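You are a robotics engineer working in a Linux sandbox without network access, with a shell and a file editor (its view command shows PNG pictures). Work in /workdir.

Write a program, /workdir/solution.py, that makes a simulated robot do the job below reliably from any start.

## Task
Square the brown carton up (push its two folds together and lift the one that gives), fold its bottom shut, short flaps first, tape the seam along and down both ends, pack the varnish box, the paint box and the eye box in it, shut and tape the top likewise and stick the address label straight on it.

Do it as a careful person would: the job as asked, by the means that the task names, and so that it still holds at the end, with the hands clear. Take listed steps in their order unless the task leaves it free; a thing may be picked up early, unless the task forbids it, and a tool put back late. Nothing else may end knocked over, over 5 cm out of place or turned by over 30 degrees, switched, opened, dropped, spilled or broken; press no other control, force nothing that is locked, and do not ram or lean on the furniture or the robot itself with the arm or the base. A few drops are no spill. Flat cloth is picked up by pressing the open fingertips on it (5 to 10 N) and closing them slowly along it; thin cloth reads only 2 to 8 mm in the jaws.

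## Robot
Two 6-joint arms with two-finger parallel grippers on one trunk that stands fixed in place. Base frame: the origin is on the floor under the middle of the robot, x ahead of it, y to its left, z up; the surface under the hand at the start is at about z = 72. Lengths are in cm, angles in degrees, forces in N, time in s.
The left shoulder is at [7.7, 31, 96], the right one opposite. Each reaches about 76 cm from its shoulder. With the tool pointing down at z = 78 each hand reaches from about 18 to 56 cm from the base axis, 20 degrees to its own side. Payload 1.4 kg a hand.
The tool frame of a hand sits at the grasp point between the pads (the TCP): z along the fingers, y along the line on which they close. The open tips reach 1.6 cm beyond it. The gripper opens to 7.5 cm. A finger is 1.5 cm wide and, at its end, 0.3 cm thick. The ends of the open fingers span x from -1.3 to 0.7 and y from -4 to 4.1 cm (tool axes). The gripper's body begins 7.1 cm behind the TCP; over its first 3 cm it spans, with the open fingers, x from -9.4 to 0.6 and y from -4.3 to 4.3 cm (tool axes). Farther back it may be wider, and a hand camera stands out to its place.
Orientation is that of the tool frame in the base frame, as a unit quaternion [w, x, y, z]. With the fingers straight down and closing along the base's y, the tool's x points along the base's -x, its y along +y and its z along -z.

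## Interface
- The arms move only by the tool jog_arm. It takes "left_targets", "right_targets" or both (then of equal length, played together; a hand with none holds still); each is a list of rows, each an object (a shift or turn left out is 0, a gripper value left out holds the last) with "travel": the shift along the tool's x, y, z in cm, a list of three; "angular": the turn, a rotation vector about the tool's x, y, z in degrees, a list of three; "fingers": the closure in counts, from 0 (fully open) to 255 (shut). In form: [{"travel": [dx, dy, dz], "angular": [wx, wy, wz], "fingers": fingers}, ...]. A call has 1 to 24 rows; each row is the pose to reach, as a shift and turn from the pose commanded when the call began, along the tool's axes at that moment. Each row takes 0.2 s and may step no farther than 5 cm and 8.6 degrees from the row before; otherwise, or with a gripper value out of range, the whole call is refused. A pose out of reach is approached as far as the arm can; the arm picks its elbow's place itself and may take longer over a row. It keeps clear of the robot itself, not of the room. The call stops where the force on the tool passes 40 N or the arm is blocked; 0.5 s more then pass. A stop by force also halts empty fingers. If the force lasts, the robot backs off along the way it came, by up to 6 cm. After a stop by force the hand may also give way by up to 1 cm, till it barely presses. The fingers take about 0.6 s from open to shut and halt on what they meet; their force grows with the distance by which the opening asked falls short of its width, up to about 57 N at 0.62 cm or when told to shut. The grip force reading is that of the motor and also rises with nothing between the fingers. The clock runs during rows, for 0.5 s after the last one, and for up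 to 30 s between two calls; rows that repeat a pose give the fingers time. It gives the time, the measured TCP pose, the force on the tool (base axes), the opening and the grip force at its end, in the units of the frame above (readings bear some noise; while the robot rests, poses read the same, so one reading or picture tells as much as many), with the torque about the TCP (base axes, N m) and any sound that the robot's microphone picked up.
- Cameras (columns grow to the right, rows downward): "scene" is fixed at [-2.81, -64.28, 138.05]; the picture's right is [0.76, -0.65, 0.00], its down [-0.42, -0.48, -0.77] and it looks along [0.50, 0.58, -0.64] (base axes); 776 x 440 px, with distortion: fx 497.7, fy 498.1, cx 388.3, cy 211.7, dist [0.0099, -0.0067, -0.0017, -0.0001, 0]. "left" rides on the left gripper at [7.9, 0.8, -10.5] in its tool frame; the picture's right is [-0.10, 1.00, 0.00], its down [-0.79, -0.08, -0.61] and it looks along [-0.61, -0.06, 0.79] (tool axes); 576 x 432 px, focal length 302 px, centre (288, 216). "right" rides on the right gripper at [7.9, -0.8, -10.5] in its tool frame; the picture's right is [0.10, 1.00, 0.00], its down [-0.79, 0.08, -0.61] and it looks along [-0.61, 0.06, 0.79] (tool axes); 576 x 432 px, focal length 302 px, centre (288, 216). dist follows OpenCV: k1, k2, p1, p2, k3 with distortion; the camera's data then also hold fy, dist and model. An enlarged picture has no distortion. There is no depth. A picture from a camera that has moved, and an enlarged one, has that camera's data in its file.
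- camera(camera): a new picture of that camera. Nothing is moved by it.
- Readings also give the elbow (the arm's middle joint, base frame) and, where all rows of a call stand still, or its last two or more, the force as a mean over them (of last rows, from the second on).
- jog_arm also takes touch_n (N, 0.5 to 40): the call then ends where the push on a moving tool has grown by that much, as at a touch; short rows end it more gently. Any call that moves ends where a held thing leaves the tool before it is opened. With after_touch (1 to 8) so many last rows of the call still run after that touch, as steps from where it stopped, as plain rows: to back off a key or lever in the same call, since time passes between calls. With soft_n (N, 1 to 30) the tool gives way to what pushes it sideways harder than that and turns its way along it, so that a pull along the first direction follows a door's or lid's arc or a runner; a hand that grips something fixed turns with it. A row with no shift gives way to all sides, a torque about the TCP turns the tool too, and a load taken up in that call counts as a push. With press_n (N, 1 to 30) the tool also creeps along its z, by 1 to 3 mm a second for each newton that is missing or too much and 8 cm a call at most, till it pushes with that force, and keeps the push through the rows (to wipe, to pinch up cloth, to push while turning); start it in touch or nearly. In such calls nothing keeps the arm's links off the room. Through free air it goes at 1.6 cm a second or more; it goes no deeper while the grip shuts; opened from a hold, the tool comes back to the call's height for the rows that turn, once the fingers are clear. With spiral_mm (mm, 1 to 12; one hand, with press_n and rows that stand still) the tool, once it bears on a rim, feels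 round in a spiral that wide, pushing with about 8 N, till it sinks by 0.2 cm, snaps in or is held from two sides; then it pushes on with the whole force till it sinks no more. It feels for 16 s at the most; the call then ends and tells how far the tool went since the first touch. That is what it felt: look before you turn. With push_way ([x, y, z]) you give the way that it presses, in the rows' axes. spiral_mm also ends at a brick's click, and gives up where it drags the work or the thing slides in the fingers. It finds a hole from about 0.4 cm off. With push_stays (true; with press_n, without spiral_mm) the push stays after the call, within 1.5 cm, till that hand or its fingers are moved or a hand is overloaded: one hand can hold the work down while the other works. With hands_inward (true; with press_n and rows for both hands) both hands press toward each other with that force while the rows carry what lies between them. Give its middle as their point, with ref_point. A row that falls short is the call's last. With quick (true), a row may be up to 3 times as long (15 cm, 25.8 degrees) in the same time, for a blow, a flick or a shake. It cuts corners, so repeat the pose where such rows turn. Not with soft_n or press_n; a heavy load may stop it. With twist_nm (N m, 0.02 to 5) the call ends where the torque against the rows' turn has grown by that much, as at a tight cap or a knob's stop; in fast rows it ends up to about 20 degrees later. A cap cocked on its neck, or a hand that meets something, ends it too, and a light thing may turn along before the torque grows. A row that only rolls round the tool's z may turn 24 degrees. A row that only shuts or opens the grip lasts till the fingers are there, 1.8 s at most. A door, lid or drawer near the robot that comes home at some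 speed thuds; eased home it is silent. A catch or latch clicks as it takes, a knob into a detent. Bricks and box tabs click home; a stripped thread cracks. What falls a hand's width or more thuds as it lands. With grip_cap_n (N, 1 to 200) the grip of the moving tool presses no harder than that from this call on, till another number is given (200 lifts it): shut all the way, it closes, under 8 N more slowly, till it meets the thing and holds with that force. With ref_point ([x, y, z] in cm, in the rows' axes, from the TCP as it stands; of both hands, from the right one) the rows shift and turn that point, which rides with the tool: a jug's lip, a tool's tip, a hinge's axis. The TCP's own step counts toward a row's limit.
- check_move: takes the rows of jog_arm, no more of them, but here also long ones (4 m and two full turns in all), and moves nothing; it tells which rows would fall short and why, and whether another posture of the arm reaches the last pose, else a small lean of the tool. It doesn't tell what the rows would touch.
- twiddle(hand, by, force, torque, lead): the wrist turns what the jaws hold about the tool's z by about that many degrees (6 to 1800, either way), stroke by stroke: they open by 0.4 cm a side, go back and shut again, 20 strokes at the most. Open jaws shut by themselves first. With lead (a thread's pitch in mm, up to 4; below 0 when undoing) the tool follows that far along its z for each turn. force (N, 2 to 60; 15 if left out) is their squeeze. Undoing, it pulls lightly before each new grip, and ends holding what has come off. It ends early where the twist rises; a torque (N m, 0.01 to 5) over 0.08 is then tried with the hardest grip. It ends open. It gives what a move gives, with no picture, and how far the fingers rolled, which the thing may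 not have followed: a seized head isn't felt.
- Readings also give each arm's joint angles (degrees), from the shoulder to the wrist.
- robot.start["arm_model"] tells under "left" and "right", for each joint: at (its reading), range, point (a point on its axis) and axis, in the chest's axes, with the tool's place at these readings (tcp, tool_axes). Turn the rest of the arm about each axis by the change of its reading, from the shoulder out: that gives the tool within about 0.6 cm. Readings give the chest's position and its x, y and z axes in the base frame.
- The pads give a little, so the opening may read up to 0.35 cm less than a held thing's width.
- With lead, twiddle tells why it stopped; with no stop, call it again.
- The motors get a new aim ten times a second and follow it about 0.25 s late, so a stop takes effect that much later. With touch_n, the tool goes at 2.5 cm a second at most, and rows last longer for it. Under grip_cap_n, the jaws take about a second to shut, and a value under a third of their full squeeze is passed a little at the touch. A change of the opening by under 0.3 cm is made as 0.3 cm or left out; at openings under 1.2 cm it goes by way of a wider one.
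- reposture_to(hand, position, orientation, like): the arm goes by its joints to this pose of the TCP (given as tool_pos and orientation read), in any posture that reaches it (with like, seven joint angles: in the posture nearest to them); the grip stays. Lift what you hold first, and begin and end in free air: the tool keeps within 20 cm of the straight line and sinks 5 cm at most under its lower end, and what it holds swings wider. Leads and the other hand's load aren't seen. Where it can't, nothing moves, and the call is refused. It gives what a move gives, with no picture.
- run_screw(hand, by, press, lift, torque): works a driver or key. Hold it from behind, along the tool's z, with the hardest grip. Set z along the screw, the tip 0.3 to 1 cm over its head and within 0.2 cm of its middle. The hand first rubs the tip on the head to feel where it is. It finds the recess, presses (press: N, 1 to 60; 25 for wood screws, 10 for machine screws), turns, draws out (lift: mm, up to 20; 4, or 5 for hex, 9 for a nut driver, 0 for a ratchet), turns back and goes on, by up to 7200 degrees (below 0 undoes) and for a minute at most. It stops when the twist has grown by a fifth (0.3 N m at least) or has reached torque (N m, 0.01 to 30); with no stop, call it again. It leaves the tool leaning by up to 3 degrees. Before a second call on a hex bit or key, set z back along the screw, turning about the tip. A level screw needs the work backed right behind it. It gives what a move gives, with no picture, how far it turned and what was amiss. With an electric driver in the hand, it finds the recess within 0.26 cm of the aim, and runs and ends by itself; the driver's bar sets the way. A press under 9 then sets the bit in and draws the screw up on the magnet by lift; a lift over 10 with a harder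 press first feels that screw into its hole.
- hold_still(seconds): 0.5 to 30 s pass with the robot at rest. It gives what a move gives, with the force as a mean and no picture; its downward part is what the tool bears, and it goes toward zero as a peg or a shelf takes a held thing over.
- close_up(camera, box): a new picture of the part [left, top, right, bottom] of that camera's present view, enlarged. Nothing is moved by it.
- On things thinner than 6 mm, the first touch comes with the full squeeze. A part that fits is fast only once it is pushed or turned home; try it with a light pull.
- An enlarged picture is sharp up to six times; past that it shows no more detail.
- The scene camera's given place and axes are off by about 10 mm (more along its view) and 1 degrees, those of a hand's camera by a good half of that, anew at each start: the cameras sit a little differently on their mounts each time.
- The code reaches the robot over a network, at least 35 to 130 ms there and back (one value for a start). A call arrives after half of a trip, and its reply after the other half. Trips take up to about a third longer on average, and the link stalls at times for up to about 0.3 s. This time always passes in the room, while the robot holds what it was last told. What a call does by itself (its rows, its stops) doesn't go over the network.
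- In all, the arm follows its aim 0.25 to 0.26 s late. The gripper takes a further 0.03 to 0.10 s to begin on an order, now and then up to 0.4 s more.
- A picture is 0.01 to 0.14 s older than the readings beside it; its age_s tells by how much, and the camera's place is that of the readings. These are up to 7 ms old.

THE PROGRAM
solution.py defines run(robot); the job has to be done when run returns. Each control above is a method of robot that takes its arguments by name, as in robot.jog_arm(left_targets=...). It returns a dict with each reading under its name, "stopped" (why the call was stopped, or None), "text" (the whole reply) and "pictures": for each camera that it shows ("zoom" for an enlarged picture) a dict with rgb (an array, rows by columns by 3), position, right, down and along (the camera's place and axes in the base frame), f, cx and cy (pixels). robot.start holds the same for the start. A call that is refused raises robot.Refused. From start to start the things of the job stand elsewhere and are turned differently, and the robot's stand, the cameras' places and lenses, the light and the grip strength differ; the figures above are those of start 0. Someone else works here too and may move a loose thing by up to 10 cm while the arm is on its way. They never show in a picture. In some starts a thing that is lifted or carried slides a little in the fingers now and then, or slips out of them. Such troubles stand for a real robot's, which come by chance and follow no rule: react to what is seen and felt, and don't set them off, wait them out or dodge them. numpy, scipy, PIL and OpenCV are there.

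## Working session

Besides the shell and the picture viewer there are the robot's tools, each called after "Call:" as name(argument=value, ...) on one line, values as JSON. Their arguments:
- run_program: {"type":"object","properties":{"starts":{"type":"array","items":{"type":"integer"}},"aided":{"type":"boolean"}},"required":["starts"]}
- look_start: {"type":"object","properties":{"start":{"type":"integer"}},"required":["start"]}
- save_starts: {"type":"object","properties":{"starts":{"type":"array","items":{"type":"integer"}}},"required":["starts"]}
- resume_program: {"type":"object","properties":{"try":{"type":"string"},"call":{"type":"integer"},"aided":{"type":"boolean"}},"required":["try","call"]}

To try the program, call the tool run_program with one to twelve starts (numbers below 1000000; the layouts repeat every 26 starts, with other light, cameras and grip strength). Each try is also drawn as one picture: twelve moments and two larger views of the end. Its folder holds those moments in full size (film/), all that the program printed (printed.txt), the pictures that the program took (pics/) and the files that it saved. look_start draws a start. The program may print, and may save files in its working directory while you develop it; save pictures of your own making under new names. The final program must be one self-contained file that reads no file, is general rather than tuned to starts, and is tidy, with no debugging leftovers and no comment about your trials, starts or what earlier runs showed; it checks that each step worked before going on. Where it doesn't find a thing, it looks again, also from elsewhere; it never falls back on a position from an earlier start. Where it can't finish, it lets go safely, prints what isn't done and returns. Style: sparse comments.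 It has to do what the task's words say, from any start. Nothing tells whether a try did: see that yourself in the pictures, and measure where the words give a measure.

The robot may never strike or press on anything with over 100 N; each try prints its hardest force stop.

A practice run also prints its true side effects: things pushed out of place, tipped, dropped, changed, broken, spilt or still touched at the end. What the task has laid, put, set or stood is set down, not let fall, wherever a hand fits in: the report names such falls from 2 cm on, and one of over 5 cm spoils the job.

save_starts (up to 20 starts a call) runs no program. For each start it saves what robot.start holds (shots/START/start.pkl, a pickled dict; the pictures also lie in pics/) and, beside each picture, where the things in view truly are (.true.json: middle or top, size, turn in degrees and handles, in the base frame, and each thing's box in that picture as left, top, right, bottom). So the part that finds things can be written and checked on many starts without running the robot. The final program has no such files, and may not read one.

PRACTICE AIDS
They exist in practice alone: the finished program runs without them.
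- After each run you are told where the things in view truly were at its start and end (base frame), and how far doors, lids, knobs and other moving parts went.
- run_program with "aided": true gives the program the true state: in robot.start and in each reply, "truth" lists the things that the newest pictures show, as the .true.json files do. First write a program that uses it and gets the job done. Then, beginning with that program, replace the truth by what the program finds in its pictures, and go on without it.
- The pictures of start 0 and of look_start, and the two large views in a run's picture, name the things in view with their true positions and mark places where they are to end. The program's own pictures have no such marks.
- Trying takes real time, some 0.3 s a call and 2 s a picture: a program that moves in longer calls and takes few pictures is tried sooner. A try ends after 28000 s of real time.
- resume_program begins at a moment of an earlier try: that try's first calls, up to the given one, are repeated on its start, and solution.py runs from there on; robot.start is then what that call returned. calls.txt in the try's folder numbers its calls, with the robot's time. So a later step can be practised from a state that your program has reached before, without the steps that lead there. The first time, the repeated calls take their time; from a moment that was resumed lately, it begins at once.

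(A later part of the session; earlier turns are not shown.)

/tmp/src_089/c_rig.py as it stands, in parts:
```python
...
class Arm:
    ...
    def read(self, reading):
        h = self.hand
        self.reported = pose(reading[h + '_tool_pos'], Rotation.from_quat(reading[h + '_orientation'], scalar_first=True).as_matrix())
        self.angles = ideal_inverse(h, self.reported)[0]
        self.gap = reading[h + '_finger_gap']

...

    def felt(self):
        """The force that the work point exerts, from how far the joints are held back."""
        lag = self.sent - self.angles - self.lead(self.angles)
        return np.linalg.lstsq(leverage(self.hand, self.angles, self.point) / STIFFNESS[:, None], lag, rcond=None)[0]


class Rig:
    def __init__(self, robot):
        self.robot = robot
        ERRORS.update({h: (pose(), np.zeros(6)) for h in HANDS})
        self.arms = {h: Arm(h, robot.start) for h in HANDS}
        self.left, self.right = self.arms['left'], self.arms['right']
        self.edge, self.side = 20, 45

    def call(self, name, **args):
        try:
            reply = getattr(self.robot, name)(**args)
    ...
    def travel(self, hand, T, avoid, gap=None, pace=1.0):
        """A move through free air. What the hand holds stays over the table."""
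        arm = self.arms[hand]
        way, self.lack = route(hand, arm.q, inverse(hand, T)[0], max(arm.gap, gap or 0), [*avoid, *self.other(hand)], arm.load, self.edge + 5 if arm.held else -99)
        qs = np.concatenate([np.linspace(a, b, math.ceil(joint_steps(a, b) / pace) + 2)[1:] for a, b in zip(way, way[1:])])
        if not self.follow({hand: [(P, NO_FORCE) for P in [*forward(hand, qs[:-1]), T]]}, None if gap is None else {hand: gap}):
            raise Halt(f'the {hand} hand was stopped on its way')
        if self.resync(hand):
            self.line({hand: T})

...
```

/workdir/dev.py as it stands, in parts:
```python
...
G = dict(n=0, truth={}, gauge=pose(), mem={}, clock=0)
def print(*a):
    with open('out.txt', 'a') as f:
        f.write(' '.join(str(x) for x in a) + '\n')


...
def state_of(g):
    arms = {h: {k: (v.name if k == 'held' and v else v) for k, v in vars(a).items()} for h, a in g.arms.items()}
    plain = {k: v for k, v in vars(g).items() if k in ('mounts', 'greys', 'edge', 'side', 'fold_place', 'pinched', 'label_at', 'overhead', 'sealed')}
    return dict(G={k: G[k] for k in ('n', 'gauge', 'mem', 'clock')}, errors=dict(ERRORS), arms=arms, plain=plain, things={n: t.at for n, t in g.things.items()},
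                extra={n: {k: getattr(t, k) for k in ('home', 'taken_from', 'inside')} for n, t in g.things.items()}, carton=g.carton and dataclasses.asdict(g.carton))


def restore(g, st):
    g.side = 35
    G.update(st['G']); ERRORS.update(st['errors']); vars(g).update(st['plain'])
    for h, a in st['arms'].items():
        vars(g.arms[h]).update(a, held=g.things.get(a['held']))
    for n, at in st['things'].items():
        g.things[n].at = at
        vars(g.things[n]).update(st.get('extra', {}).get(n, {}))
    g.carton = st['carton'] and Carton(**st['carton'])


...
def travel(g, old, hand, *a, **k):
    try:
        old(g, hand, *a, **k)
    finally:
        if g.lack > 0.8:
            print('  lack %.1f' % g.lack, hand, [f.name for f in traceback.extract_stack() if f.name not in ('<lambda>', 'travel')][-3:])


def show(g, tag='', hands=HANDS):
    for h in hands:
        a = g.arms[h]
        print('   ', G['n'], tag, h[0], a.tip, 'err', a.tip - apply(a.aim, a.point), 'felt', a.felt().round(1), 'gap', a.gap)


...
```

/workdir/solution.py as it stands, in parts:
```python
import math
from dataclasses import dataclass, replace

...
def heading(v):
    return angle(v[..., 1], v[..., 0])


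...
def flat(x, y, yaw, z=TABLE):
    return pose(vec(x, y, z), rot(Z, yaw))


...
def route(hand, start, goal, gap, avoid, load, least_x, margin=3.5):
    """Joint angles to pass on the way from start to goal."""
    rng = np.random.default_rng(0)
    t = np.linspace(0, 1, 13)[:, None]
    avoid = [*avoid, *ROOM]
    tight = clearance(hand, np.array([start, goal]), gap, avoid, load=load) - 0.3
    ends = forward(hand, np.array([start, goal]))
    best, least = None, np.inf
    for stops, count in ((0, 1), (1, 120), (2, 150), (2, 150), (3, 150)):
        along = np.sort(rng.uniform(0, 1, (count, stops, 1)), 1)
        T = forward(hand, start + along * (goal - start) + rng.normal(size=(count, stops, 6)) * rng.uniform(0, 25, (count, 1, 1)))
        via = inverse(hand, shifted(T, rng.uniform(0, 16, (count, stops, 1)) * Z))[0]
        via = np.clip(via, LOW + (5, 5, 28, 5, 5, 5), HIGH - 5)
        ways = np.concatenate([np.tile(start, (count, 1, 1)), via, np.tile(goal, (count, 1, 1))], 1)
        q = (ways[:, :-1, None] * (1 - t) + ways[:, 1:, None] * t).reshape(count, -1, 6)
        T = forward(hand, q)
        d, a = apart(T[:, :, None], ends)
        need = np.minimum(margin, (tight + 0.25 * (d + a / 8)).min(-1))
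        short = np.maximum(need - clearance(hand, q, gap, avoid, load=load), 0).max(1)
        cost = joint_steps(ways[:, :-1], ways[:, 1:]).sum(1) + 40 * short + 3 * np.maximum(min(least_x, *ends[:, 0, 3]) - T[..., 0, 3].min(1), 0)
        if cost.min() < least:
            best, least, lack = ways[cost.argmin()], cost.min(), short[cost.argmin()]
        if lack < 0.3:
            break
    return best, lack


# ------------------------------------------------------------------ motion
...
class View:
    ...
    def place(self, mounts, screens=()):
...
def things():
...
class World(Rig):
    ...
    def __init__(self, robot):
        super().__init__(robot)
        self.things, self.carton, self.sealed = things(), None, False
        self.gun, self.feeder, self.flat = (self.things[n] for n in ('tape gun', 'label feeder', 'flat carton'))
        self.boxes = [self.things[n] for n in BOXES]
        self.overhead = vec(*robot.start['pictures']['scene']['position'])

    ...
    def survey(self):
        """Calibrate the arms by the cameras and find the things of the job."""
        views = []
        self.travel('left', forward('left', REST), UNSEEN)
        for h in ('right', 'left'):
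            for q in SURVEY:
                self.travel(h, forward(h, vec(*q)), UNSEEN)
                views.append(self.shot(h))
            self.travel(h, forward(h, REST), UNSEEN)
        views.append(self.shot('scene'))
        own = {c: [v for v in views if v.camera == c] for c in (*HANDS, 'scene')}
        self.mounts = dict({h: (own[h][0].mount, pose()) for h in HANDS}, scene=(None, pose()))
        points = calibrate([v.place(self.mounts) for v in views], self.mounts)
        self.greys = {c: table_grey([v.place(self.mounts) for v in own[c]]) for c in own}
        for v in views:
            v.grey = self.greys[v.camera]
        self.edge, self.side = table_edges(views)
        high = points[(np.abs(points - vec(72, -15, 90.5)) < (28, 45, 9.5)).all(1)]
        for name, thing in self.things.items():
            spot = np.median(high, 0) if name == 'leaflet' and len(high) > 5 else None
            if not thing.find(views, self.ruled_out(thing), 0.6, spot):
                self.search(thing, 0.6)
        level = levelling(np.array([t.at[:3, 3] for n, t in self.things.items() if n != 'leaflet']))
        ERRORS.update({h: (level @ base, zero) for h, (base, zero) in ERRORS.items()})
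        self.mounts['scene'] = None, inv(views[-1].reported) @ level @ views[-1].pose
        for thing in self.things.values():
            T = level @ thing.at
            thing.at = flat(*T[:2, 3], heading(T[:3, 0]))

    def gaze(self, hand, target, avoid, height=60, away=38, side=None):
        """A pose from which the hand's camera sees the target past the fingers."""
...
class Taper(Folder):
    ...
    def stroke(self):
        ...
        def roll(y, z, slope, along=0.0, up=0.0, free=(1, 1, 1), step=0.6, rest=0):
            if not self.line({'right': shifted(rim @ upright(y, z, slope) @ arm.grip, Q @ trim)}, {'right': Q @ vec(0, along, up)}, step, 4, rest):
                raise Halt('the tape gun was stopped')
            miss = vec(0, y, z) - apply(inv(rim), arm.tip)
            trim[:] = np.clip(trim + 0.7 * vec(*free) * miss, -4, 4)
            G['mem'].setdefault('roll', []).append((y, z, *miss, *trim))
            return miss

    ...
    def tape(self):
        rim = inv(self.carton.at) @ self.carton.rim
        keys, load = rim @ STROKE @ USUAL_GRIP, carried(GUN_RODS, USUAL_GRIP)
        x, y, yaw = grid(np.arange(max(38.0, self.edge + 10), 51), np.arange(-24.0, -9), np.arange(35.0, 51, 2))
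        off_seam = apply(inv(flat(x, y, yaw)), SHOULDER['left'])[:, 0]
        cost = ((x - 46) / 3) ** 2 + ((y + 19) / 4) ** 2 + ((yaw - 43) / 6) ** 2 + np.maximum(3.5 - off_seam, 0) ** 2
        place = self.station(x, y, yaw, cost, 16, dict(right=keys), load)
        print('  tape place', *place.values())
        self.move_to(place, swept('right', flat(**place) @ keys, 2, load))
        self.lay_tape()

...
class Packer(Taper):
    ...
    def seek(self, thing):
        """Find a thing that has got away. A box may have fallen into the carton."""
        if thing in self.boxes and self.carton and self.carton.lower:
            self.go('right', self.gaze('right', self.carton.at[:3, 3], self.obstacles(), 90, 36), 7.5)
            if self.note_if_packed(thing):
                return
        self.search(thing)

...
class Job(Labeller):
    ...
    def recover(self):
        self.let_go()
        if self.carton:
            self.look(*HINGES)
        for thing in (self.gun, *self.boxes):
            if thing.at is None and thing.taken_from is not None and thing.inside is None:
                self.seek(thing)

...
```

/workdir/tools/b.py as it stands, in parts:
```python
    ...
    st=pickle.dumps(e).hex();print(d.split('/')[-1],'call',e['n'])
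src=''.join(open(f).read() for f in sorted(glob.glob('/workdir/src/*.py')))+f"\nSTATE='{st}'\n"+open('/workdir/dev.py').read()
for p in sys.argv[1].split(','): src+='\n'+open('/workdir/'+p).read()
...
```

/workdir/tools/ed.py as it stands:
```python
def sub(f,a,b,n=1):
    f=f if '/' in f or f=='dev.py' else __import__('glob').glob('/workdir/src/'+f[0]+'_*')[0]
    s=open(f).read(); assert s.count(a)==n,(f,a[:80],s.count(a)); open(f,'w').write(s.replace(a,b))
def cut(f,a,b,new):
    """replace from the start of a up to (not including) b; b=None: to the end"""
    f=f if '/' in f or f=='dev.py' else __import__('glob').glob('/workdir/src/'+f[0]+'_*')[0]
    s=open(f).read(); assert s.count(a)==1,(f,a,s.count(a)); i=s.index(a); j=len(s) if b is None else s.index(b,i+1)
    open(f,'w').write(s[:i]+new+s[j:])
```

```bash
cd /workdir && cat src/j_pack.py src/k_label.py src/l_job.py
```

```text
# ----------------------------------------------------------------- packing

# Where each box goes across the carton. The eye box lies on the paint box.
PLACES = {'varnish box': 3.6, 'paint box': -3.2}


class Packer(Taper):
    def turn_over(self):
        for _ in range(5):
            before = self.carton
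            if before.lower and not before.lying:
                return
            self.carry(Carton(**self.fold_place, lower=90, lying=not before.lying))
            self.look(rivals=[before])
        raise Halt('the carton does not turn over')

    def hand_over(self, box, grips, grip_cost):
        """Lay a box where the right hand can take it, if it does not lie so."""
        goals, cost = self.box_places()
        strained = lambda frames, but=(): self.awkward('right', box, frames, grips, grip_cost - grip_cost.min(), but)
        rating = lambda *but: cost + 4 * strained(goals, but) + np.maximum(4.5 - box.gaps(goals, self.obstacles(box, *but)), 0) ** 2
        for _ in range(3):
            if strained(box.at[None])[0] < 5:
                return
            alone = rating(*self.boxes) + apart(goals, box.at)[0] / 20
            if rating().min() > alone.min() + 8:
                self.clear([block(goals[alone.argmin()], (24, 18, 10))], box)
            self.shift_box(box, goals, cost + apart(goals, box.at)[0] / 20 + 4 * strained(goals))

    def pack_box(self, box):
        c, under = self.carton, self.boxes[1]
        x, near_y, z = (*np.clip(under.inside[:2], -3.2, 3.2), under.high[2] + 0.7) if box is self.boxes[2] else (PLACES[box.name], None, 0.7)
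        tilt, way, y, lean = grid(np.arange(0, 21, 5), (-1, 1), np.arange(-3.5, 3.6, 0.5), np.arange(-12, 13, 4))
        grips = side_grips(tilt, way, vec(0, 0, box.grip_height))
        held = lambda x, z, lean: pose(vec(x, y, z), rot(Y, lean) @ rot(Z, -90 * way))
        goals = held(x, z + box.high[1] * np.abs(sin(lean)), lean)
        way_in = np.stack([held(0, 20, -22), held(x / 2, 13, -12), held(x, 9, lean), shifted(goals, 2.5 * Z), goals], 1) @ grips[:, None]
        q, cost = strain('right', c.at @ way_in)
        cost += 6 * np.maximum(2 - clearance('right', q, box.width + 1, [], c.blocks()).min(1), 0) ** 2 + (lean / 12) ** 2 + ((tilt - 12) / 10) ** 2
        if near_y is not None:
            cost += 4 * np.maximum(np.abs(y - near_y) - 1.5, 0) ** 2
        self.hand_over(box, grips[::len(grips) // 10], cost.reshape(10, -1).min(1))
        i = self.pick('right', box, grips, cost, c.at @ way_in)
        self.go('right', c.at @ way_in[i, 0], pace=0.7)
        at = self.glance()
        for T in way_in[i, :4]:
            self.line({'right': at @ T}, step=1.2)
        self.release('right', at @ goals[i], 2.5)
        box.at = None
        for T in way_in[i, 2::-1]:
            self.line({'right': at @ T}, step=1.5)
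        if not self.note_if_packed(box):
            self.seek(box)

    def note_if_packed(self, box):
        frames = lambda P: self.carton.at @ flat(*P.T)
        view = self.picture('right', False)
        view.grey = view.grey + LIGHT_INSIDE
        if box.match([view], frames, (0, 0, 90, 2), (2.5, 3.5, 30, 1), 0.2):
            box.inside = apply(inv(self.carton.at), box.at[:3, 3])
        box.at = None
        return box.inside is not None

    def seek(self, thing):
        """Find a thing that has got away. A box may have fallen into the carton."""
        if thing in self.boxes and self.carton and self.carton.lower:
            self.go('right', self.gaze('right', self.carton.at[:3, 3], self.obstacles(), 90, 36), 7.5)
            if self.note_if_packed(thing):
                return
        self.search(thing)

    def pack(self):
        for box in self.boxes:
            for _ in range(3):
                if box.inside is None:
                    self.pack_box(box)
            if box.inside is None:
                raise Halt(f'the {box.name} does not get into the carton')


# --------------------------------------------------------------- labelling

LENGTH, WIDTH = 11.4, 7.6
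LAYING_DIP = 25
LAYING = np.array([(0, 0, 10), (2.2, 0, 7), (2.2, 0, 5.8), (0.9, 0, 3.8), (0.2, 0, 2), (0, 0, 0.7)])  # lets the free end stay where it lands
LEAVING = np.array([(0, 0, 1.1), (-3.5, 0, 1.3), (-5, 0, 5)])


def pinch(dip, roll):
    """A grip on the label's end in the label's frame, with one finger above the other, dipping by an angle."""
    return tip_at(vec(1.9 - LENGTH / 2, 0, 0), rot(Y, dip - 90) @ DOWN @ rot(Z, roll))


def label_faces(frames, sag):
    """The label's thirds, the second and the last of which hang down more and more."""
    T, faces = frames @ pose(-LENGTH / 2 * X), []
    for bend in (1, 0.5, 0):
        faces.append(apply(T[:, None], cuboid((0, -WIDTH / 2, 0), (LENGTH / 3, WIDTH / 2, 0))[5]))
        T = T @ pose(LENGTH / 3 * X, rot(Y, bend * sag))
    return [(np.stack(faces, 1), 1 + np.arange(3) / 99)]


def label_place(carton, roll):
    """The cost and the label's frame for the half of the top where it is laid more easily with this roll."""
    places = carton.rim @ flat(vec(-3, 3), 0, -90, 0.05)
    cost = strain('left', places[:, None] @ shifted(pinch(LAYING_DIP, roll), np.concatenate([LAYING, LEAVING])))[1] + (0, 0.5)
    return cost.min(), places[cost.argmin()]


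class Labeller(Packer):
    pinched = None  # the roll of the left hand while it holds the label
    label_at = None

    def see_label(self, frame, sag, spread):
        """The label's frame near this one, or None, and the views from above that it is sought in."""
        self.travel('right', self.gaze('right', frame[:3, 3], self.obstacles() + self.other('right'), 65, 28, heading(frame[:3, 0])), self.obstacles(), 7.5)
        self.left.load = []
        frames, views = lambda P: frame @ flat(P[:, 0], P[:, 1], P[:, 2], 0), [self.picture(c) for c in ('right', 'scene')]
        P, area, like = fit(views, lambda P: label_faces(frames(P), P[:, 3]), [('white', 'grey dark')], (0, 0, 0, sag), spread)
        print('  label', P, area, like)
        return frames(P[None])[0] if area > 40 and like > 0.3 else None, views

    def plan_peeling(self, carton):
        """With the carton standing so: a score, the left hand's poses in the feeder's frame, and its roll."""
        dip, roll = grid(np.arange(0, 46, 5), (90, 270))
        grips = pose(vec(-2.6, 0, 7.6)) @ pinch(dip, roll)
        paths = np.stack([grips @ pose(-5 * Z), grips, shifted(grips, vec(-2, 0, 2)), shifted(grips, vec(-4, 0, 9))], 1)
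        cost = (dip / 12) ** 2 + [3 * label_place(carton, r)[0] for r in roll]
        i, score = best_path(dict(left=self.feeder.at @ paths), cost, 3, [], self.clutter() + carton.blocks(), margin=1.5)
        return score, paths[i], roll[i]

    def peel_label(self):
        """Pinch the label's free end and draw it off the feeder. The carton is set aside first where that helps."""
        out, y, yaw = grid(np.arange(5.0), np.arange(-24.0, -17), (10.0, 15, 20))
        aside = self.station(self.fold_place['x'] + out, y, yaw, (out / 2) ** 2 + ((y + 21) / 3) ** 2 + ((yaw - 15) / 5) ** 2, 16, {})
        for _ in range(4):
            if self.plan_peeling(replace(self.carton, **aside))[0] + 4 < self.plan_peeling(self.carton)[0]:
                self.move_to(aside)
            _, path, roll = self.plan_peeling(self.carton)
            self.left.point = TIP
            self.go('left', self.feeder.at @ path[0], 3)
            if self.still_there('left', self.feeder):
                break
        before, on, pulled, lifted = self.feeder.at @ path
        self.line({'left': before})
        self.line({'left': on}, step=1, rest=1)
        self.grip('left', 0, 6, grip_cap_n=15)
        self.pinched = roll
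        self.line({'left': pulled}, step=0.7)
        self.line({'left': lifted}, step=1)

    def wiper(self, goal, spots, avoid):
        """The right hand's pose as a function of its fingertips' place over the label."""
        Rs = leanings(np.arange(8, 41, 8), 20, 30)
        paths = np.stack([goal @ tip_at(vec(*p), Rs, END) for p in spots], 1)
        cost = (Rs[:, 0, 0] * 3) ** 2 + 4 * norm(Rs[:, :, 2] - unit(vec(-0.4, 0, -1)))
        R = Rs[self.choose('right', paths, cost, 0, self.clutter() + avoid, self.carton.blocks(), 1.5)]
        self.right.point = END
        return lambda *p: goal @ tip_at(vec(*p), R, END)

    def lay_label(self):
        """Lay the label on the carton from its free end on, and press that down before the left hand lets go. Gives its frame."""
        arm, roll = self.left, self.pinched
        goal = label_place(self.carton, roll)[1]
        arm.load = carried([(vec(0, y, 0), vec(4, y, -3), 2) for y in (-2, 2)], pinch(0, roll))
        self.go('left', goal @ shifted(pinch(LAYING_DIP, roll), LAYING[0]), pace=0.6)
        seen, views = self.see_label(arm.at @ inv(pinch(0, roll)), 14, (0.6, 0.6, 4, 6))
        if seen is None:
            self.pinched = None
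            raise Halt('the label is not in the fingers')
        self.glance(views)
        down = pinch(LAYING_DIP, roll) @ inv(pinch(0, roll)) @ inv(seen) @ arm.at
        over = lambda *d: {'left': goal @ shifted(down, vec(*d))}
        wiper = self.wiper(goal, ((4.5, 0, 5), (4.5, 0, 0), (0, 0, 0)), swept('left', [goal @ down], 1.5))
        for d in LAYING:
            self.line(over(*d), step=0.7)
        self.pinched = None
        self.travel('right', wiper(4.5, 0, 5), self.obstacles(), 0)
        for x in (4.5, 2.2, 0):
            self.line({'right': wiper(x, 0, 1.5)}, step=1)
            self.line({'right': wiper(x, 0, 0)}, {'right': -6 * Z}, step=1, rest=2)
        self.line(over(*LEAVING[0]), gaps={'left': 1.4}, rest=3)
        self.line(over(*LEAVING[1]), step=0.6)
        self.line({**over(*LEAVING[2]), 'right': wiper(1, 0, 5)}, step=1)
        return goal

    def rub(self, label):
        """Rub the label down all over, while the left hand keeps the carton from sliding."""
        spot = self.carton.rim @ flat(-1.2 * apply(inv(self.carton.rim), label[:3, 3])[0], 8.5, -90, 0)
        Rs = rot(Y, np.repeat((30, 45), 2) - 90) @ DOWN @ rot(Z, (90, 270) * 2)
        paths = np.stack([spot @ tip_at(z * Z, Rs) for z in (5, 0.2)], 1)
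        above, on = paths[self.choose('left', paths, joint_steps(self.left.q, inverse('left', paths[:, 0])[0]) / 9, 0, self.clutter())]
        path = vec((4.6, -4.6, -4.6, 4.6, 4.6, -4.6), np.repeat((2.4, 0, -2.4), 2), 0)
        wiper = self.wiper(label, [path[0] + 5 * Z, *path], swept('left', [on]))
        self.bring(dict(left=above, right=wiper(*path[0] + 5 * Z)), dict(left=0, right=0))
        self.line(dict(left=on, right=wiper(*path[0])), dict(left=-9 * Z, right=-6 * Z), step=1, rest=1)
        for a, b in zip(path, path[1:]):
            push = {'right': 2 * label[:3, :3] @ unit(b - a) - 6 * Z}
            self.line({'right': wiper(*a)}, push)
            self.line({'right': wiper(*b)}, push, step=1, rest=1)
            print('   rub', b, apply(inv(label), self.right.tip))
        self.line(dict(left=on, right=wiper(*path[-1])))
        self.line(dict(left=above, right=wiper(*path[-1] + 5 * Z)), step=1.5)

    def label(self):
        if self.label_at is None:
            if self.pinched is None:
                self.peel_label()
            self.label_at = self.lay_label()
        seen = self.see_label(self.label_at, 0, (1, 1, 4, 0))[0]
        if seen is None:
            raise Halt('the label is not to be seen on the carton')
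        self.rub(seen)
        if abs(wrap(heading(seen[:3, 0]) - self.carton.yaw - 90, 180)) > 6:
            print('The label is not quite straight.')


# ----------------------------------------------------------------- the job

class Job(Labeller):
    def withdraw(self, hand):
        """Take a hand a little way out of whatever it is doing, in the direction with the most room."""
        arm = self.arms[hand]
        ways = vec(*grid((-1, 0, 1), (-1, 0, 1), (0.3, 1, 2.5)))
        q, room = inverse(hand, shifted(arm.at, unit(ways)[:, None] * vec(1.5, 3.5, 6, 9)[:, None]))
        free = np.minimum(clearance(hand, q, arm.gap, self.obstacles() + self.other(hand), load=arm.load), 4).sum(1)
        best = np.argmax(free + unit(ways)[:, 2] - 99 * (room.min(1) < 0))
        self.line({hand: arm.at})
        if room[best].min() >= 0:
            self.line({hand: forward(hand, q[best, -1])}, step=1.5)
        self.resync(hand)

    def let_go(self):
        """Put down what the hands hold, and take them clear."""
        for h in HANDS:
            self.withdraw(h)
        for h, arm in self.arms.items():
            if arm.held:
                self.put(h, arm.held.taken_from)
            self.park(h)

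    def recover(self):
        self.let_go()
        if self.carton:
            self.look(*HINGES)
        for thing in (self.gun, *self.boxes):
            if thing.at is None and thing.taken_from is not None and thing.inside is None:
                self.seek(thing)

    def attempt(self, step):
        """Do a step, and after any trouble take stock and do the rest of it. Gives the trouble that stayed, if any."""
        trouble = None
        for _ in range(6):
            try:
                if trouble:
                    self.recover()
                step()
                return None
            except Halt as why:
                trouble = why
        return trouble

    def steps(self):
        return [('find the things', self.survey), ('square the carton up', self.square_up), ('stand it bottom up', self.stand_square),
                ('shut and tape the bottom', self.seal), ('turn it over', self.turn_over), ('pack the boxes', self.pack),
                ('shut and tape the top', self.seal), ('stick the label on', self.label), ('put the tape gun back', self.return_gun)]


def run(robot):
    job = Job(robot)
    steps = job.steps()
    for k, (_, step) in enumerate(steps):
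        trouble = job.attempt(step)
        if trouble:
            print(f'Not done, because {trouble}:', '; '.join(name for name, _ in steps[k:]))
            break
    trouble = job.attempt(job.let_go)
    if trouble:
        print(f'The hands are not clear, because {trouble}.')
```

```bash
cd /workdir && cat tools/ed.py && cp -r src src_093 && cat > /tmp/e1.py <<'EOF'
from ed import *
sub('a', 'import math\n', '"""Open a flat carton, shut and tape its bottom, pack three boxes, shut and tape its top, and label it."""\nimport math\n')
sub('b', "            break\n    return best, lack\n", "            break\n    G['lack'] = lack  # dev\n    return best\n")
sub('c', "way, self.lack = route(", "way = route(")
cut('c', "\n    def felt(self):", "\n\nclass Rig:", "")
sub('i', "(y, z, *miss, *trim))\n", "(y, z, *miss, *trim))  # dev\n")
sub('i', "*place.values())\n", "*place.values())  # dev\n")
sub('k', "P, area, like)\n", "P, area, like)  # dev\n")
sub('k', "self.right.tip))\n", "self.right.tip))  # dev\n")
sub('f', "self.things, self.carton, self.sealed = things(), None, False", "self.things, self.carton = things(), None\n        self.surveyed = self.sealed = False")
sub('f', "            thing.at = flat(*T[:2, 3], heading(T[:3, 0]))\n", "            thing.at = flat(*T[:2, 3], heading(T[:3, 0]))\n        self.surveyed = True\n")
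sub('l', """        for thing in (self.gun, *self.boxes):
            if thing.at is None and thing.taken_from is not None and thing.inside is None:
                self.seek(thing)
""", """        for thing in self.things.values():
            if self.surveyed and thing.at is None and thing.inside is None and not (thing is self.flat and self.carton):
                self.seek(thing)
""")
sub('l', """                if trouble:
                    self.recover()
""", """                if trouble:
                    print(f'Taking stock, because {trouble}.')
                    self.recover()
""")
sub('l', "            except Halt as why:\n", "            except Exception as why:\n                if not isinstance(why, Halt): raise  # dev\n")
EOF
PYTHONPATH=tools python3 /tmp/e1.py && python3 - <<'EOF'
import re
s=open('/workdir/dev.py').read()
s=s.replace("if g.lack > 0.8:\n            print('  lack %.1f' % g.lack,", "if G.get('lack', 0) > 0.8:\n            print('  lack %.1f' % G['lack'],")
s=s.replace("'felt', a.felt().round(1), ", "")
s=s.replace("'overhead', 'sealed')", "'overhead', 'sealed', 'surveyed')")
s=s.replace("    g.side = 35\n", "    g.side = 35; g.surveyed = True\n")
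open('/workdir/dev.py','w').write(s)
EOF
cat > tools/final.py <<'EOF'
import glob, ast, builtins, collections
src = ''.join(l for f in sorted(glob.glob('/workdir/src/*.py')) for l in open(f) if not l.rstrip().endswith('# dev'))
open('/workdir/solution.py', 'w').write(src)
tree = ast.parse(src)
loads = collections.Counter(n.id for n in ast.walk(tree) if isinstance(n, ast.Name) and isinstance(n.ctx, ast.Load))
attrs = collections.Counter(n.attr for n in ast.walk(tree) if isinstance(n, ast.Attribute) and isinstance(n.ctx, ast.Load))
stores = {n.id for n in ast.walk(tree) if isinstance(n, ast.Name) and isinstance(n.ctx, ast.Store)} | {n.arg for n in ast.walk(tree) if isinstance(n, ast.arg)}
defs = {n.name for n in ast.walk(tree) if isinstance(n, (ast.FunctionDef, ast.ClassDef))} | {(a.asname or a.name) for n in ast.walk(tree) if isinstance(n, (ast.Import, ast.ImportFrom)) for a in n.names}
defs |= {n.name for n in ast.walk(tree) if isinstance(n, ast.ExceptHandler) and n.name}
print('undefined', [n for n in loads if n not in stores | defs and not hasattr(builtins, n)])
print('unused', sorted(n for n in stores | defs if not loads[n] and not attrs[n]))
print('unread attributes', sorted({n.attr for n in ast.walk(tree) if isinstance(n, ast.Attribute) and isinstance(n.ctx, ast.Store) and not attrs[n.attr]}))
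for f in ast.walk(tree):
    if isinstance(f, ast.FunctionDef):
        st = {n.id for n in ast.walk(f) if isinstance(n, ast.Name) and isinstance(n.ctx, ast.Store)} | {a.arg for a in f.args.args}
        ld = {n.id for n in ast.walk(f) if isinstance(n, ast.Name) and isinstance(n.ctx, ast.Load)}
        if st - ld - {'_', 'self'}: print('  local', f.name, st - ld - {'_', 'self'})
print(len(src.splitlines()), 'lines; prints:', [n.lineno for n in ast.walk(tree) if isinstance(n, ast.Name) and n.id == 'print'])
EOF
python3 tools/final.py; sed -n 60,80p src/c_rig.py; tail -45 solution.py; python3 -c "import solution"
```

```text
def sub(f,a,b,n=1):
    f=f if '/' in f or f=='dev.py' else __import__('glob').glob('/workdir/src/'+f[0]+'_*')[0]
    s=open(f).read(); assert s.count(a)==n,(f,a[:80],s.count(a)); open(f,'w').write(s.replace(a,b))
def cut(f,a,b,new):
    """replace from the start of a up to (not including) b; b=None: to the end"""
    f=f if '/' in f or f=='dev.py' else __import__('glob').glob('/workdir/src/'+f[0]+'_*')[0]
    s=open(f).read(); assert s.count(a)==1,(f,a,s.count(a)); i=s.index(a); j=len(s) if b is None else s.index(b,i+1)
    open(f,'w').write(s[:i]+new+s[j:])
undefined []
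unused ['_', 'run']
unread attributes []
2103 lines; prints: [2103, 1812, 2038, 2099, 2079]

    def lead(self, q):
        reach = norm((chain(self.hand, q)[1][4] - SHOULDER[self.hand])[:2])
        friction = vec(0.25, 0.02 * reach, 0.62, 0.5, 0.38, 0.36)
        return friction * self.drag + vec(0, 0.05, -0.2, 0, 0, 0) + leverage(self.hand, q, self.weight_at) @ Z * self.weight / STIFFNESS

    def command(self, T, force):
        q, room = inverse(self.hand, T)
        if room < -1.5:
            raise Halt(f'the {self.hand} hand cannot reach its work')
        self.drag = np.clip(self.drag + (q - self.q) / 0.12, -1, 1)
        self.q, self.force = q, force
        q = np.clip(q + self.lead(q) + leverage(self.hand, q, self.point) @ force / STIFFNESS, LOW + 0.3, HIGH - 0.3)
        q[2] = max(q[2], 26)
        return q


class Rig:
    def __init__(self, robot):
        self.robot = robot
        ERRORS.update({h: (pose(), np.zeros(6)) for h in HANDS})
            self.withdraw(h)
        for h, arm in self.arms.items():
            if arm.held:
                self.put(h, arm.held.taken_from)
            self.park(h)

    def recover(self):
        self.let_go()
        if self.carton:
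            self.look(*HINGES)
        for thing in self.things.values():
            if self.surveyed and thing.at is None and thing.inside is None and not (thing is self.flat and self.carton):
                self.seek(thing)

    def attempt(self, step):
        """Do a step, and after any trouble take stock and do the rest of it. Gives the trouble that stayed, if any."""
        trouble = None
        for _ in range(6):
            try:
                if trouble:
                    print(f'Taking stock, because {trouble}.')
                    self.recover()
                step()
                return None
            except Exception as why:
                trouble = why
        return trouble

    def steps(self):
        return [('find the things', self.survey), ('square the carton up', self.square_up), ('stand it bottom up', self.stand_square),
                ('shut and tape the bottom', self.seal), ('turn it over', self.turn_over), ('pack the boxes', self.pack),
                ('shut and tape the top', self.seal), ('stick the label on', self.label), ('put the tape gun back', self.return_gun)]


def run(robot):
    job = Job(robot)
    steps = job.steps()
    for k, (_, step) in enumerate(steps):
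        trouble = job.attempt(step)
        if trouble:
            print(f'Not done, because {trouble}:', '; '.join(name for name, _ in steps[k:]))
            break
    trouble = job.attempt(job.let_go)
    if trouble:
        print(f'The hands are not clear, because {trouble}.')
```

```bash
cd /workdir && cp solution.py final_v1.py
```

```text
(no output)
```

Call:
run_program(starts=[182,186,188,189,190,191,192,194,196,201,202,203])

```text
start 182: the program ran to its end; ended at 1564 s after 844 calls; force stops 0; side effects: none; picture: runs/094_start182/film.png
truly, at the start (base frame, cm): brown carton middle [45.1, -16.1, 72.2], turned -122.0 degrees; varnish box middle [35.7, 7.6, 74.1], turned 95.0 degrees; brown carton inside top [41.3, -13.8, 79.8], turned -122.0 degrees; paint box middle [46.1, 8.4, 73.6], turned 126.0 degrees; eye box middle [44.6, 21.1, 73.4], turned 63.0 degrees; address label middle [59.6, 5.0, 79.5], turned -77.0 degrees; brown carton front bottom flap middle [37.5, -11.4, 72.2], turned to 0.0 degrees (shut 90.0, open 0.0); brown carton left bottom flap middle [39.4, -9.1, 72.8], turned to 0.0 degrees (shut 90.0, open 0.0); brown carton back bottom flap middle [29.6, -24.2, 73.1], turned to 0.0 degrees (shut 90.0, open 0.0); brown carton left wall middle [46.6, -13.5, 72.8], turned to 2.0 degrees (shut 90.0, open 0.0); brown carton back wall middle [37.2, -28.9, 73.1], turned to 178.0 degrees (shut 90.0, open 0.0); brown carton right bottom flap middle [28.4, -27.0, 72.4], turned to -0.0 degrees (shut 90.0, open 0.0); brown carton right wall middle [35.6, -31.4, 72.4], turned to 2.0 degrees (shut 90.0, open 0.0); brown carton left top flap middle [53.9, -18.0, 72.8], turned to 0.0 degrees (shut 90.0, open 0.0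); brown carton front top flap middle [52.6, -20.7, 72.2], turned to 0.0 degrees (shut 90.0, open 0.0); brown carton back top flap middle [44.8, -33.5, 73.1], turned to 0.0 degrees (shut 90.0, open 0.0)
truly, at the end (base frame, cm): brown carton middle [46.8, -20.5, 77.2], turned -83.0 degrees; address label middle [35.8, -21.7, 82.5], turned -175.0 degrees; brown carton right top flap middle [40.0, -28.2, 81.9], turned to 89.9 degrees (shut 90.0, open 0.0); brown carton back top flap middle [35.3, -21.9, 82.3], turned to 90.2 degrees (shut 90.0, open 0.0); brown carton right wall middle [40.4, -32.0, 77.2], turned to 89.7 degrees (shut 90.0, open 0.0); brown carton back wall middle [31.5, -22.3, 77.2], turned to 90.3 degrees (shut 90.0, open 0.0); brown carton front top flap middle [43.0, -20.9, 82.3], turned to 90.2 degrees (shut 90.0, open 0.0); brown carton left wall middle [37.9, -10.8, 77.2], turned to 89.7 degrees (shut 90.0, open 0.0); red tape gun middle [48.2, -59.7, 74.9], turned -10.0 degrees
truly, parts that move: brown carton front bottom flap turns from 90 (shut) to 0 (open) degrees: 0 at the start, -2.9 to 90.3 on the way, 90 at the end; brown carton left bottom flap turns from 90 (shut) to 0 (open) degrees: 0 at the start, 0 to 112 on the way, 89.7 at the end; brown carton back bottom flap turns from 90 (shut) to 0 (open) degrees: 0 at the start, -1.2 to 90.3 on the way, 90 at the end; brown carton left wall turns from 90 (shut) to 0 (open) degrees: 2 at the start, 2 to 135 on the way, 89.7 at the end; brown carton back wall turns from 90 (shut) to 0 (open) degrees: 178 at the start, 45 to 178 on the way, 90.3 at the end; brown carton right bottom flap turns from 90 (shut) to 0 (open) degrees: -0 at the start, -0 to 103.8 on the way, 89.7 at the end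; brown carton right wall turns from 90 (shut) to 0 (open) degrees: 2 at the start, 2 to 135 on the way, 89.7 at the end; brown carton left top flap turns from 90 (shut) to 0 (open) degrees: 0 at the start, -0.8 to 109.6 on the way, 89.9 at the end

start 186: the program ran to its end; ended at 1544 s after 819 calls; force stops 1, the hardest at 40 N; side effects: none; picture: runs/094_start186/film.png
truly, at the start (base frame, cm): brown carton middle [38.8, -14.5, 72.2], turned -90.0 degrees; varnish box middle [31.3, 28.8, 74.1], turned 90.0 degrees; brown carton inside top [34.3, -14.5, 79.8], turned -90.0 degrees; paint box middle [27.0, 3.2, 73.6], turned -145.0 degrees; eye box middle [27.3, 19.8, 73.4], turned -170.0 degrees; address label middle [50.3, 12.0, 79.5], turned -90.0 degrees; brown carton left wall middle [38.8, -11.5, 72.8], turned to 2.0 degrees (shut 90.0, open 0.0); brown carton left bottom flap middle [30.3, -11.5, 72.8], turned to 0.0 degrees (shut 90.0, open 0.0); brown carton front bottom flap middle [29.9, -14.5, 72.2], turned to 0.0 degrees (shut 90.0, open 0.0); brown carton left top flap middle [47.3, -11.5, 72.8], turned to 0.0 degrees (shut 90.0, open 0.0); brown carton front top flap middle [47.7, -14.5, 72.2], turned to 0.0 degrees (shut 90.0, open 0.0); brown carton back wall middle [38.8, -29.5, 73.1], turned to 178.0 degrees (shut 90.0, open 0.0); brown carton back bottom flap middle [29.9, -29.5, 73.1], turned to 0.0 degrees (shut 90.0, open 0.0); brown carton back top flap middle [47.7, -29.5, 73.1], turned to 0.0 degrees (shut 90.0, open 0.0); brown carton right wall middle [38.8, -32.5, 72.4], turned to 2.0 degrees (shut 90.0, open 0.0); brown carton right bottom flap middle [30.3, -32.5, 72.4], turned to -0.0 degrees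 (shut 90.0, open 0.0)
truly, at the end (base frame, cm): brown carton middle [46.8, -12.8, 77.2], turned -96.0 degrees; address label middle [36.1, -12.0, 82.5], turned 175.0 degrees; gift tray middle [20.3, 60.0, 73.7], turned -90.0 degrees; brown carton right top flap middle [38.4, -18.9, 81.9], turned to 89.9 degrees (shut 90.0, open 0.0); brown carton right wall middle [38.0, -22.8, 77.2], turned to 89.6 degrees (shut 90.0, open 0.0); red tape gun middle [40.2, -55.0, 74.9], turned 10.0 degrees; brown carton back top flap middle [35.3, -11.8, 82.3], turned to 90.2 degrees (shut 90.0, open 0.0); brown carton back wall middle [31.5, -11.4, 77.2], turned to 90.4 degrees (shut 90.0, open 0.0); brown carton front top flap middle [43.0, -12.5, 82.3], turned to 90.2 degrees (shut 90.0, open 0.0)
truly, parts that move: brown carton left wall turns from 90 (shut) to 0 (open) degrees: 2 at the start, 2 to 135 on the way, 89.6 at the end; brown carton left bottom flap turns from 90 (shut) to 0 (open) degrees: 0 at the start, 0 to 108.1 on the way, 89.7 at the end; brown carton front bottom flap turns from 90 (shut) to 0 (open) degrees: 0 at the start, -1 to 90.3 on the way, 90 at the end; brown carton left top flap turns from 90 (shut) to 0 (open) degrees: 0 at the start, -1.1 to 105 on the way, 89.9 at the end; brown carton front top flap turns from 90 (shut) to 0 (open) degrees: 0 at the start, -1.7 to 90.3 on the way, 90.2 at the end; brown carton back wall turns from 90 (shut) to 0 (open) degrees: 178 at the start, 45 to 178 on the way, 90.4 at the end; brown carton back bottom flap turns from 90 (shut) to 0 (open) degrees: 0 at the start, -1 to 90.3 on the way, 90 at the end; brown carton back top flap turns from 90 (shut) to 0 (open) degrees: 0 at the start, -0.8 to 90.3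 on the way, 90.2 at the end

start 188: the program ran to its end; ended at 1489 s after 818 calls; force stops 0; side effects: none; picture: runs/094_start188/film.png
truly, at the start (base frame, cm): brown carton middle [44.9, -24.4, 72.2], turned -89.0 degrees; varnish box middle [45.6, 13.1, 74.1], turned 144.0 degrees; brown carton inside top [40.5, -24.5, 79.8], turned -89.0 degrees; paint box middle [33.2, 14.5, 73.6], turned -100.0 degrees; eye box middle [40.5, -3.1, 73.4], turned -171.0 degrees; address label middle [59.0, 10.3, 79.5], turned -91.0 degrees; brown carton left bottom flap middle [36.4, -21.5, 72.8], turned to 0.0 degrees (shut 90.0, open 0.0); brown carton front bottom flap middle [36.0, -24.6, 72.2], turned to 0.0 degrees (shut 90.0, open 0.0); brown carton left wall middle [44.9, -21.4, 72.8], turned to 2.0 degrees (shut 90.0, open 0.0); brown carton back bottom flap middle [36.3, -39.6, 73.1], turned to 0.0 degrees (shut 90.0, open 0.0); gift tray middle [30.3, 55.0, 73.7], turned -90.0 degrees; brown carton back wall middle [45.2, -39.4, 73.1], turned to 178.0 degrees (shut 90.0, open 0.0); brown carton left top flap middle [53.4, -21.2, 72.8], turned to 0.0 degrees (shut 90.0, open 0.0); brown carton front top flap middle [53.8, -24.2, 72.2], turned to 0.0 degrees (shut 90.0, open 0.0); folded yellow t-shirt middle [51.5, 54.5, 75.0], turned -89.0 degrees; brown carton back top flap middle [54.1, -39.2, 73.1], turned to 0.0 degrees (shut 90.0, open 0.0)
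truly, at the end (base frame, cm): brown carton middle [47.8, -13.8, 77.2], turned -93.0 degrees; address label middle [37.0, -13.4, 82.5], turned 176.0 degrees; brown carton right top flap middle [39.8, -20.2, 81.9], turned to 89.9 degrees (shut 90.0, open 0.0); brown carton right wall middle [39.6, -24.0, 77.2], turned to 89.7 degrees (shut 90.0, open 0.0); brown carton back top flap middle [36.3, -13.2, 82.3], turned to 90.2 degrees (shut 90.0, open 0.0); brown carton back wall middle [32.5, -13.0, 77.2], turned to 90.3 degrees (shut 90.0, open 0.0); brown carton front top flap middle [44.0, -13.5, 82.3], turned to 90.2 degrees (shut 90.0, open 0.0); brown carton left top flap middle [40.5, -6.5, 81.9], turned to 89.9 degrees (shut 90.0, open 0.0)
truly, parts that move: brown carton left bottom flap turns from 90 (shut) to 0 (open) degrees: 0 at the start, 0 to 107.5 on the way, 89.7 at the end; brown carton front bottom flap turns from 90 (shut) to 0 (open) degrees: 0 at the start, -1.7 to 90.3 on the way, 90 at the end; brown carton left wall turns from 90 (shut) to 0 (open) degrees: 2 at the start, 2 to 135 on the way, 89.7 at the end; brown carton back bottom flap turns from 90 (shut) to 0 (open) degrees: 0 at the start, -1.4 to 90.3 on the way, 90 at the end; brown carton back wall turns from 90 (shut) to 0 (open) degrees: 178 at the start, 45 to 178 on the way, 90.3 at the end; brown carton left top flap turns from 90 (shut) to 0 (open) degrees: 0 at the start, -0.4 to 105.9 on the way, 89.9 at the end; brown carton front top flap turns from 90 (shut) to 0 (open) degrees: 0 at the start, -1.4 to 90.3 on the way, 90.2 at the end; brown carton back top flap turns from 90 (shut) to 0 (open) degrees: 0 at the start, -1.3 to 90.3 on the way, 90.2 at the end

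start 189: the program ran to its end; ended at 1657 s after 886 calls; force stops 0; side effects: none; picture: runs/094_start189/film.png
truly, at the start (base frame, cm): brown carton middle [49.6, -18.6, 72.2], turned -88.0 degrees; varnish box middle [41.1, 1.8, 74.1], turned -89.0 degrees; brown carton inside top [45.1, -18.8, 79.8], turned -88.0 degrees; paint box middle [59.0, 24.7, 73.6], turned -7.0 degrees; eye box middle [46.8, 11.5, 73.4], turned 164.0 degrees; address label middle [60.9, 11.3, 79.5], turned -119.0 degrees; brown carton left bottom flap middle [41.0, -16.0, 72.8], turned to 0.0 degrees (shut 90.0, open 0.0); brown carton front bottom flap middle [40.7, -19.0, 72.2], turned to 0.0 degrees (shut 90.0, open 0.0); brown carton left wall middle [49.5, -15.6, 72.8], turned to 2.0 degrees (shut 90.0, open 0.0); brown carton back bottom flap middle [41.3, -34.0, 73.1], turned to 0.0 degrees (shut 90.0, open 0.0); brown carton right bottom flap middle [41.9, -37.0, 72.4], turned to -0.0 degrees (shut 90.0, open 0.0); brown carton back wall middle [50.2, -33.6, 73.1], turned to 178.0 degrees (shut 90.0, open 0.0); gift tray middle [35.3, 60.0, 73.7], turned -90.0 degrees; brown carton left top flap middle [57.9, -15.2, 72.8], turned to 0.0 degrees (shut 90.0, open 0.0); brown carton right wall middle [50.4, -36.6, 72.4], turned to 2.0 degrees (shut 90.0, open 0.0); brown carton front top flap middle [58.5, -18.2, 72.2], turned to 0.0 degrees (shut 90.0, open 0.0)
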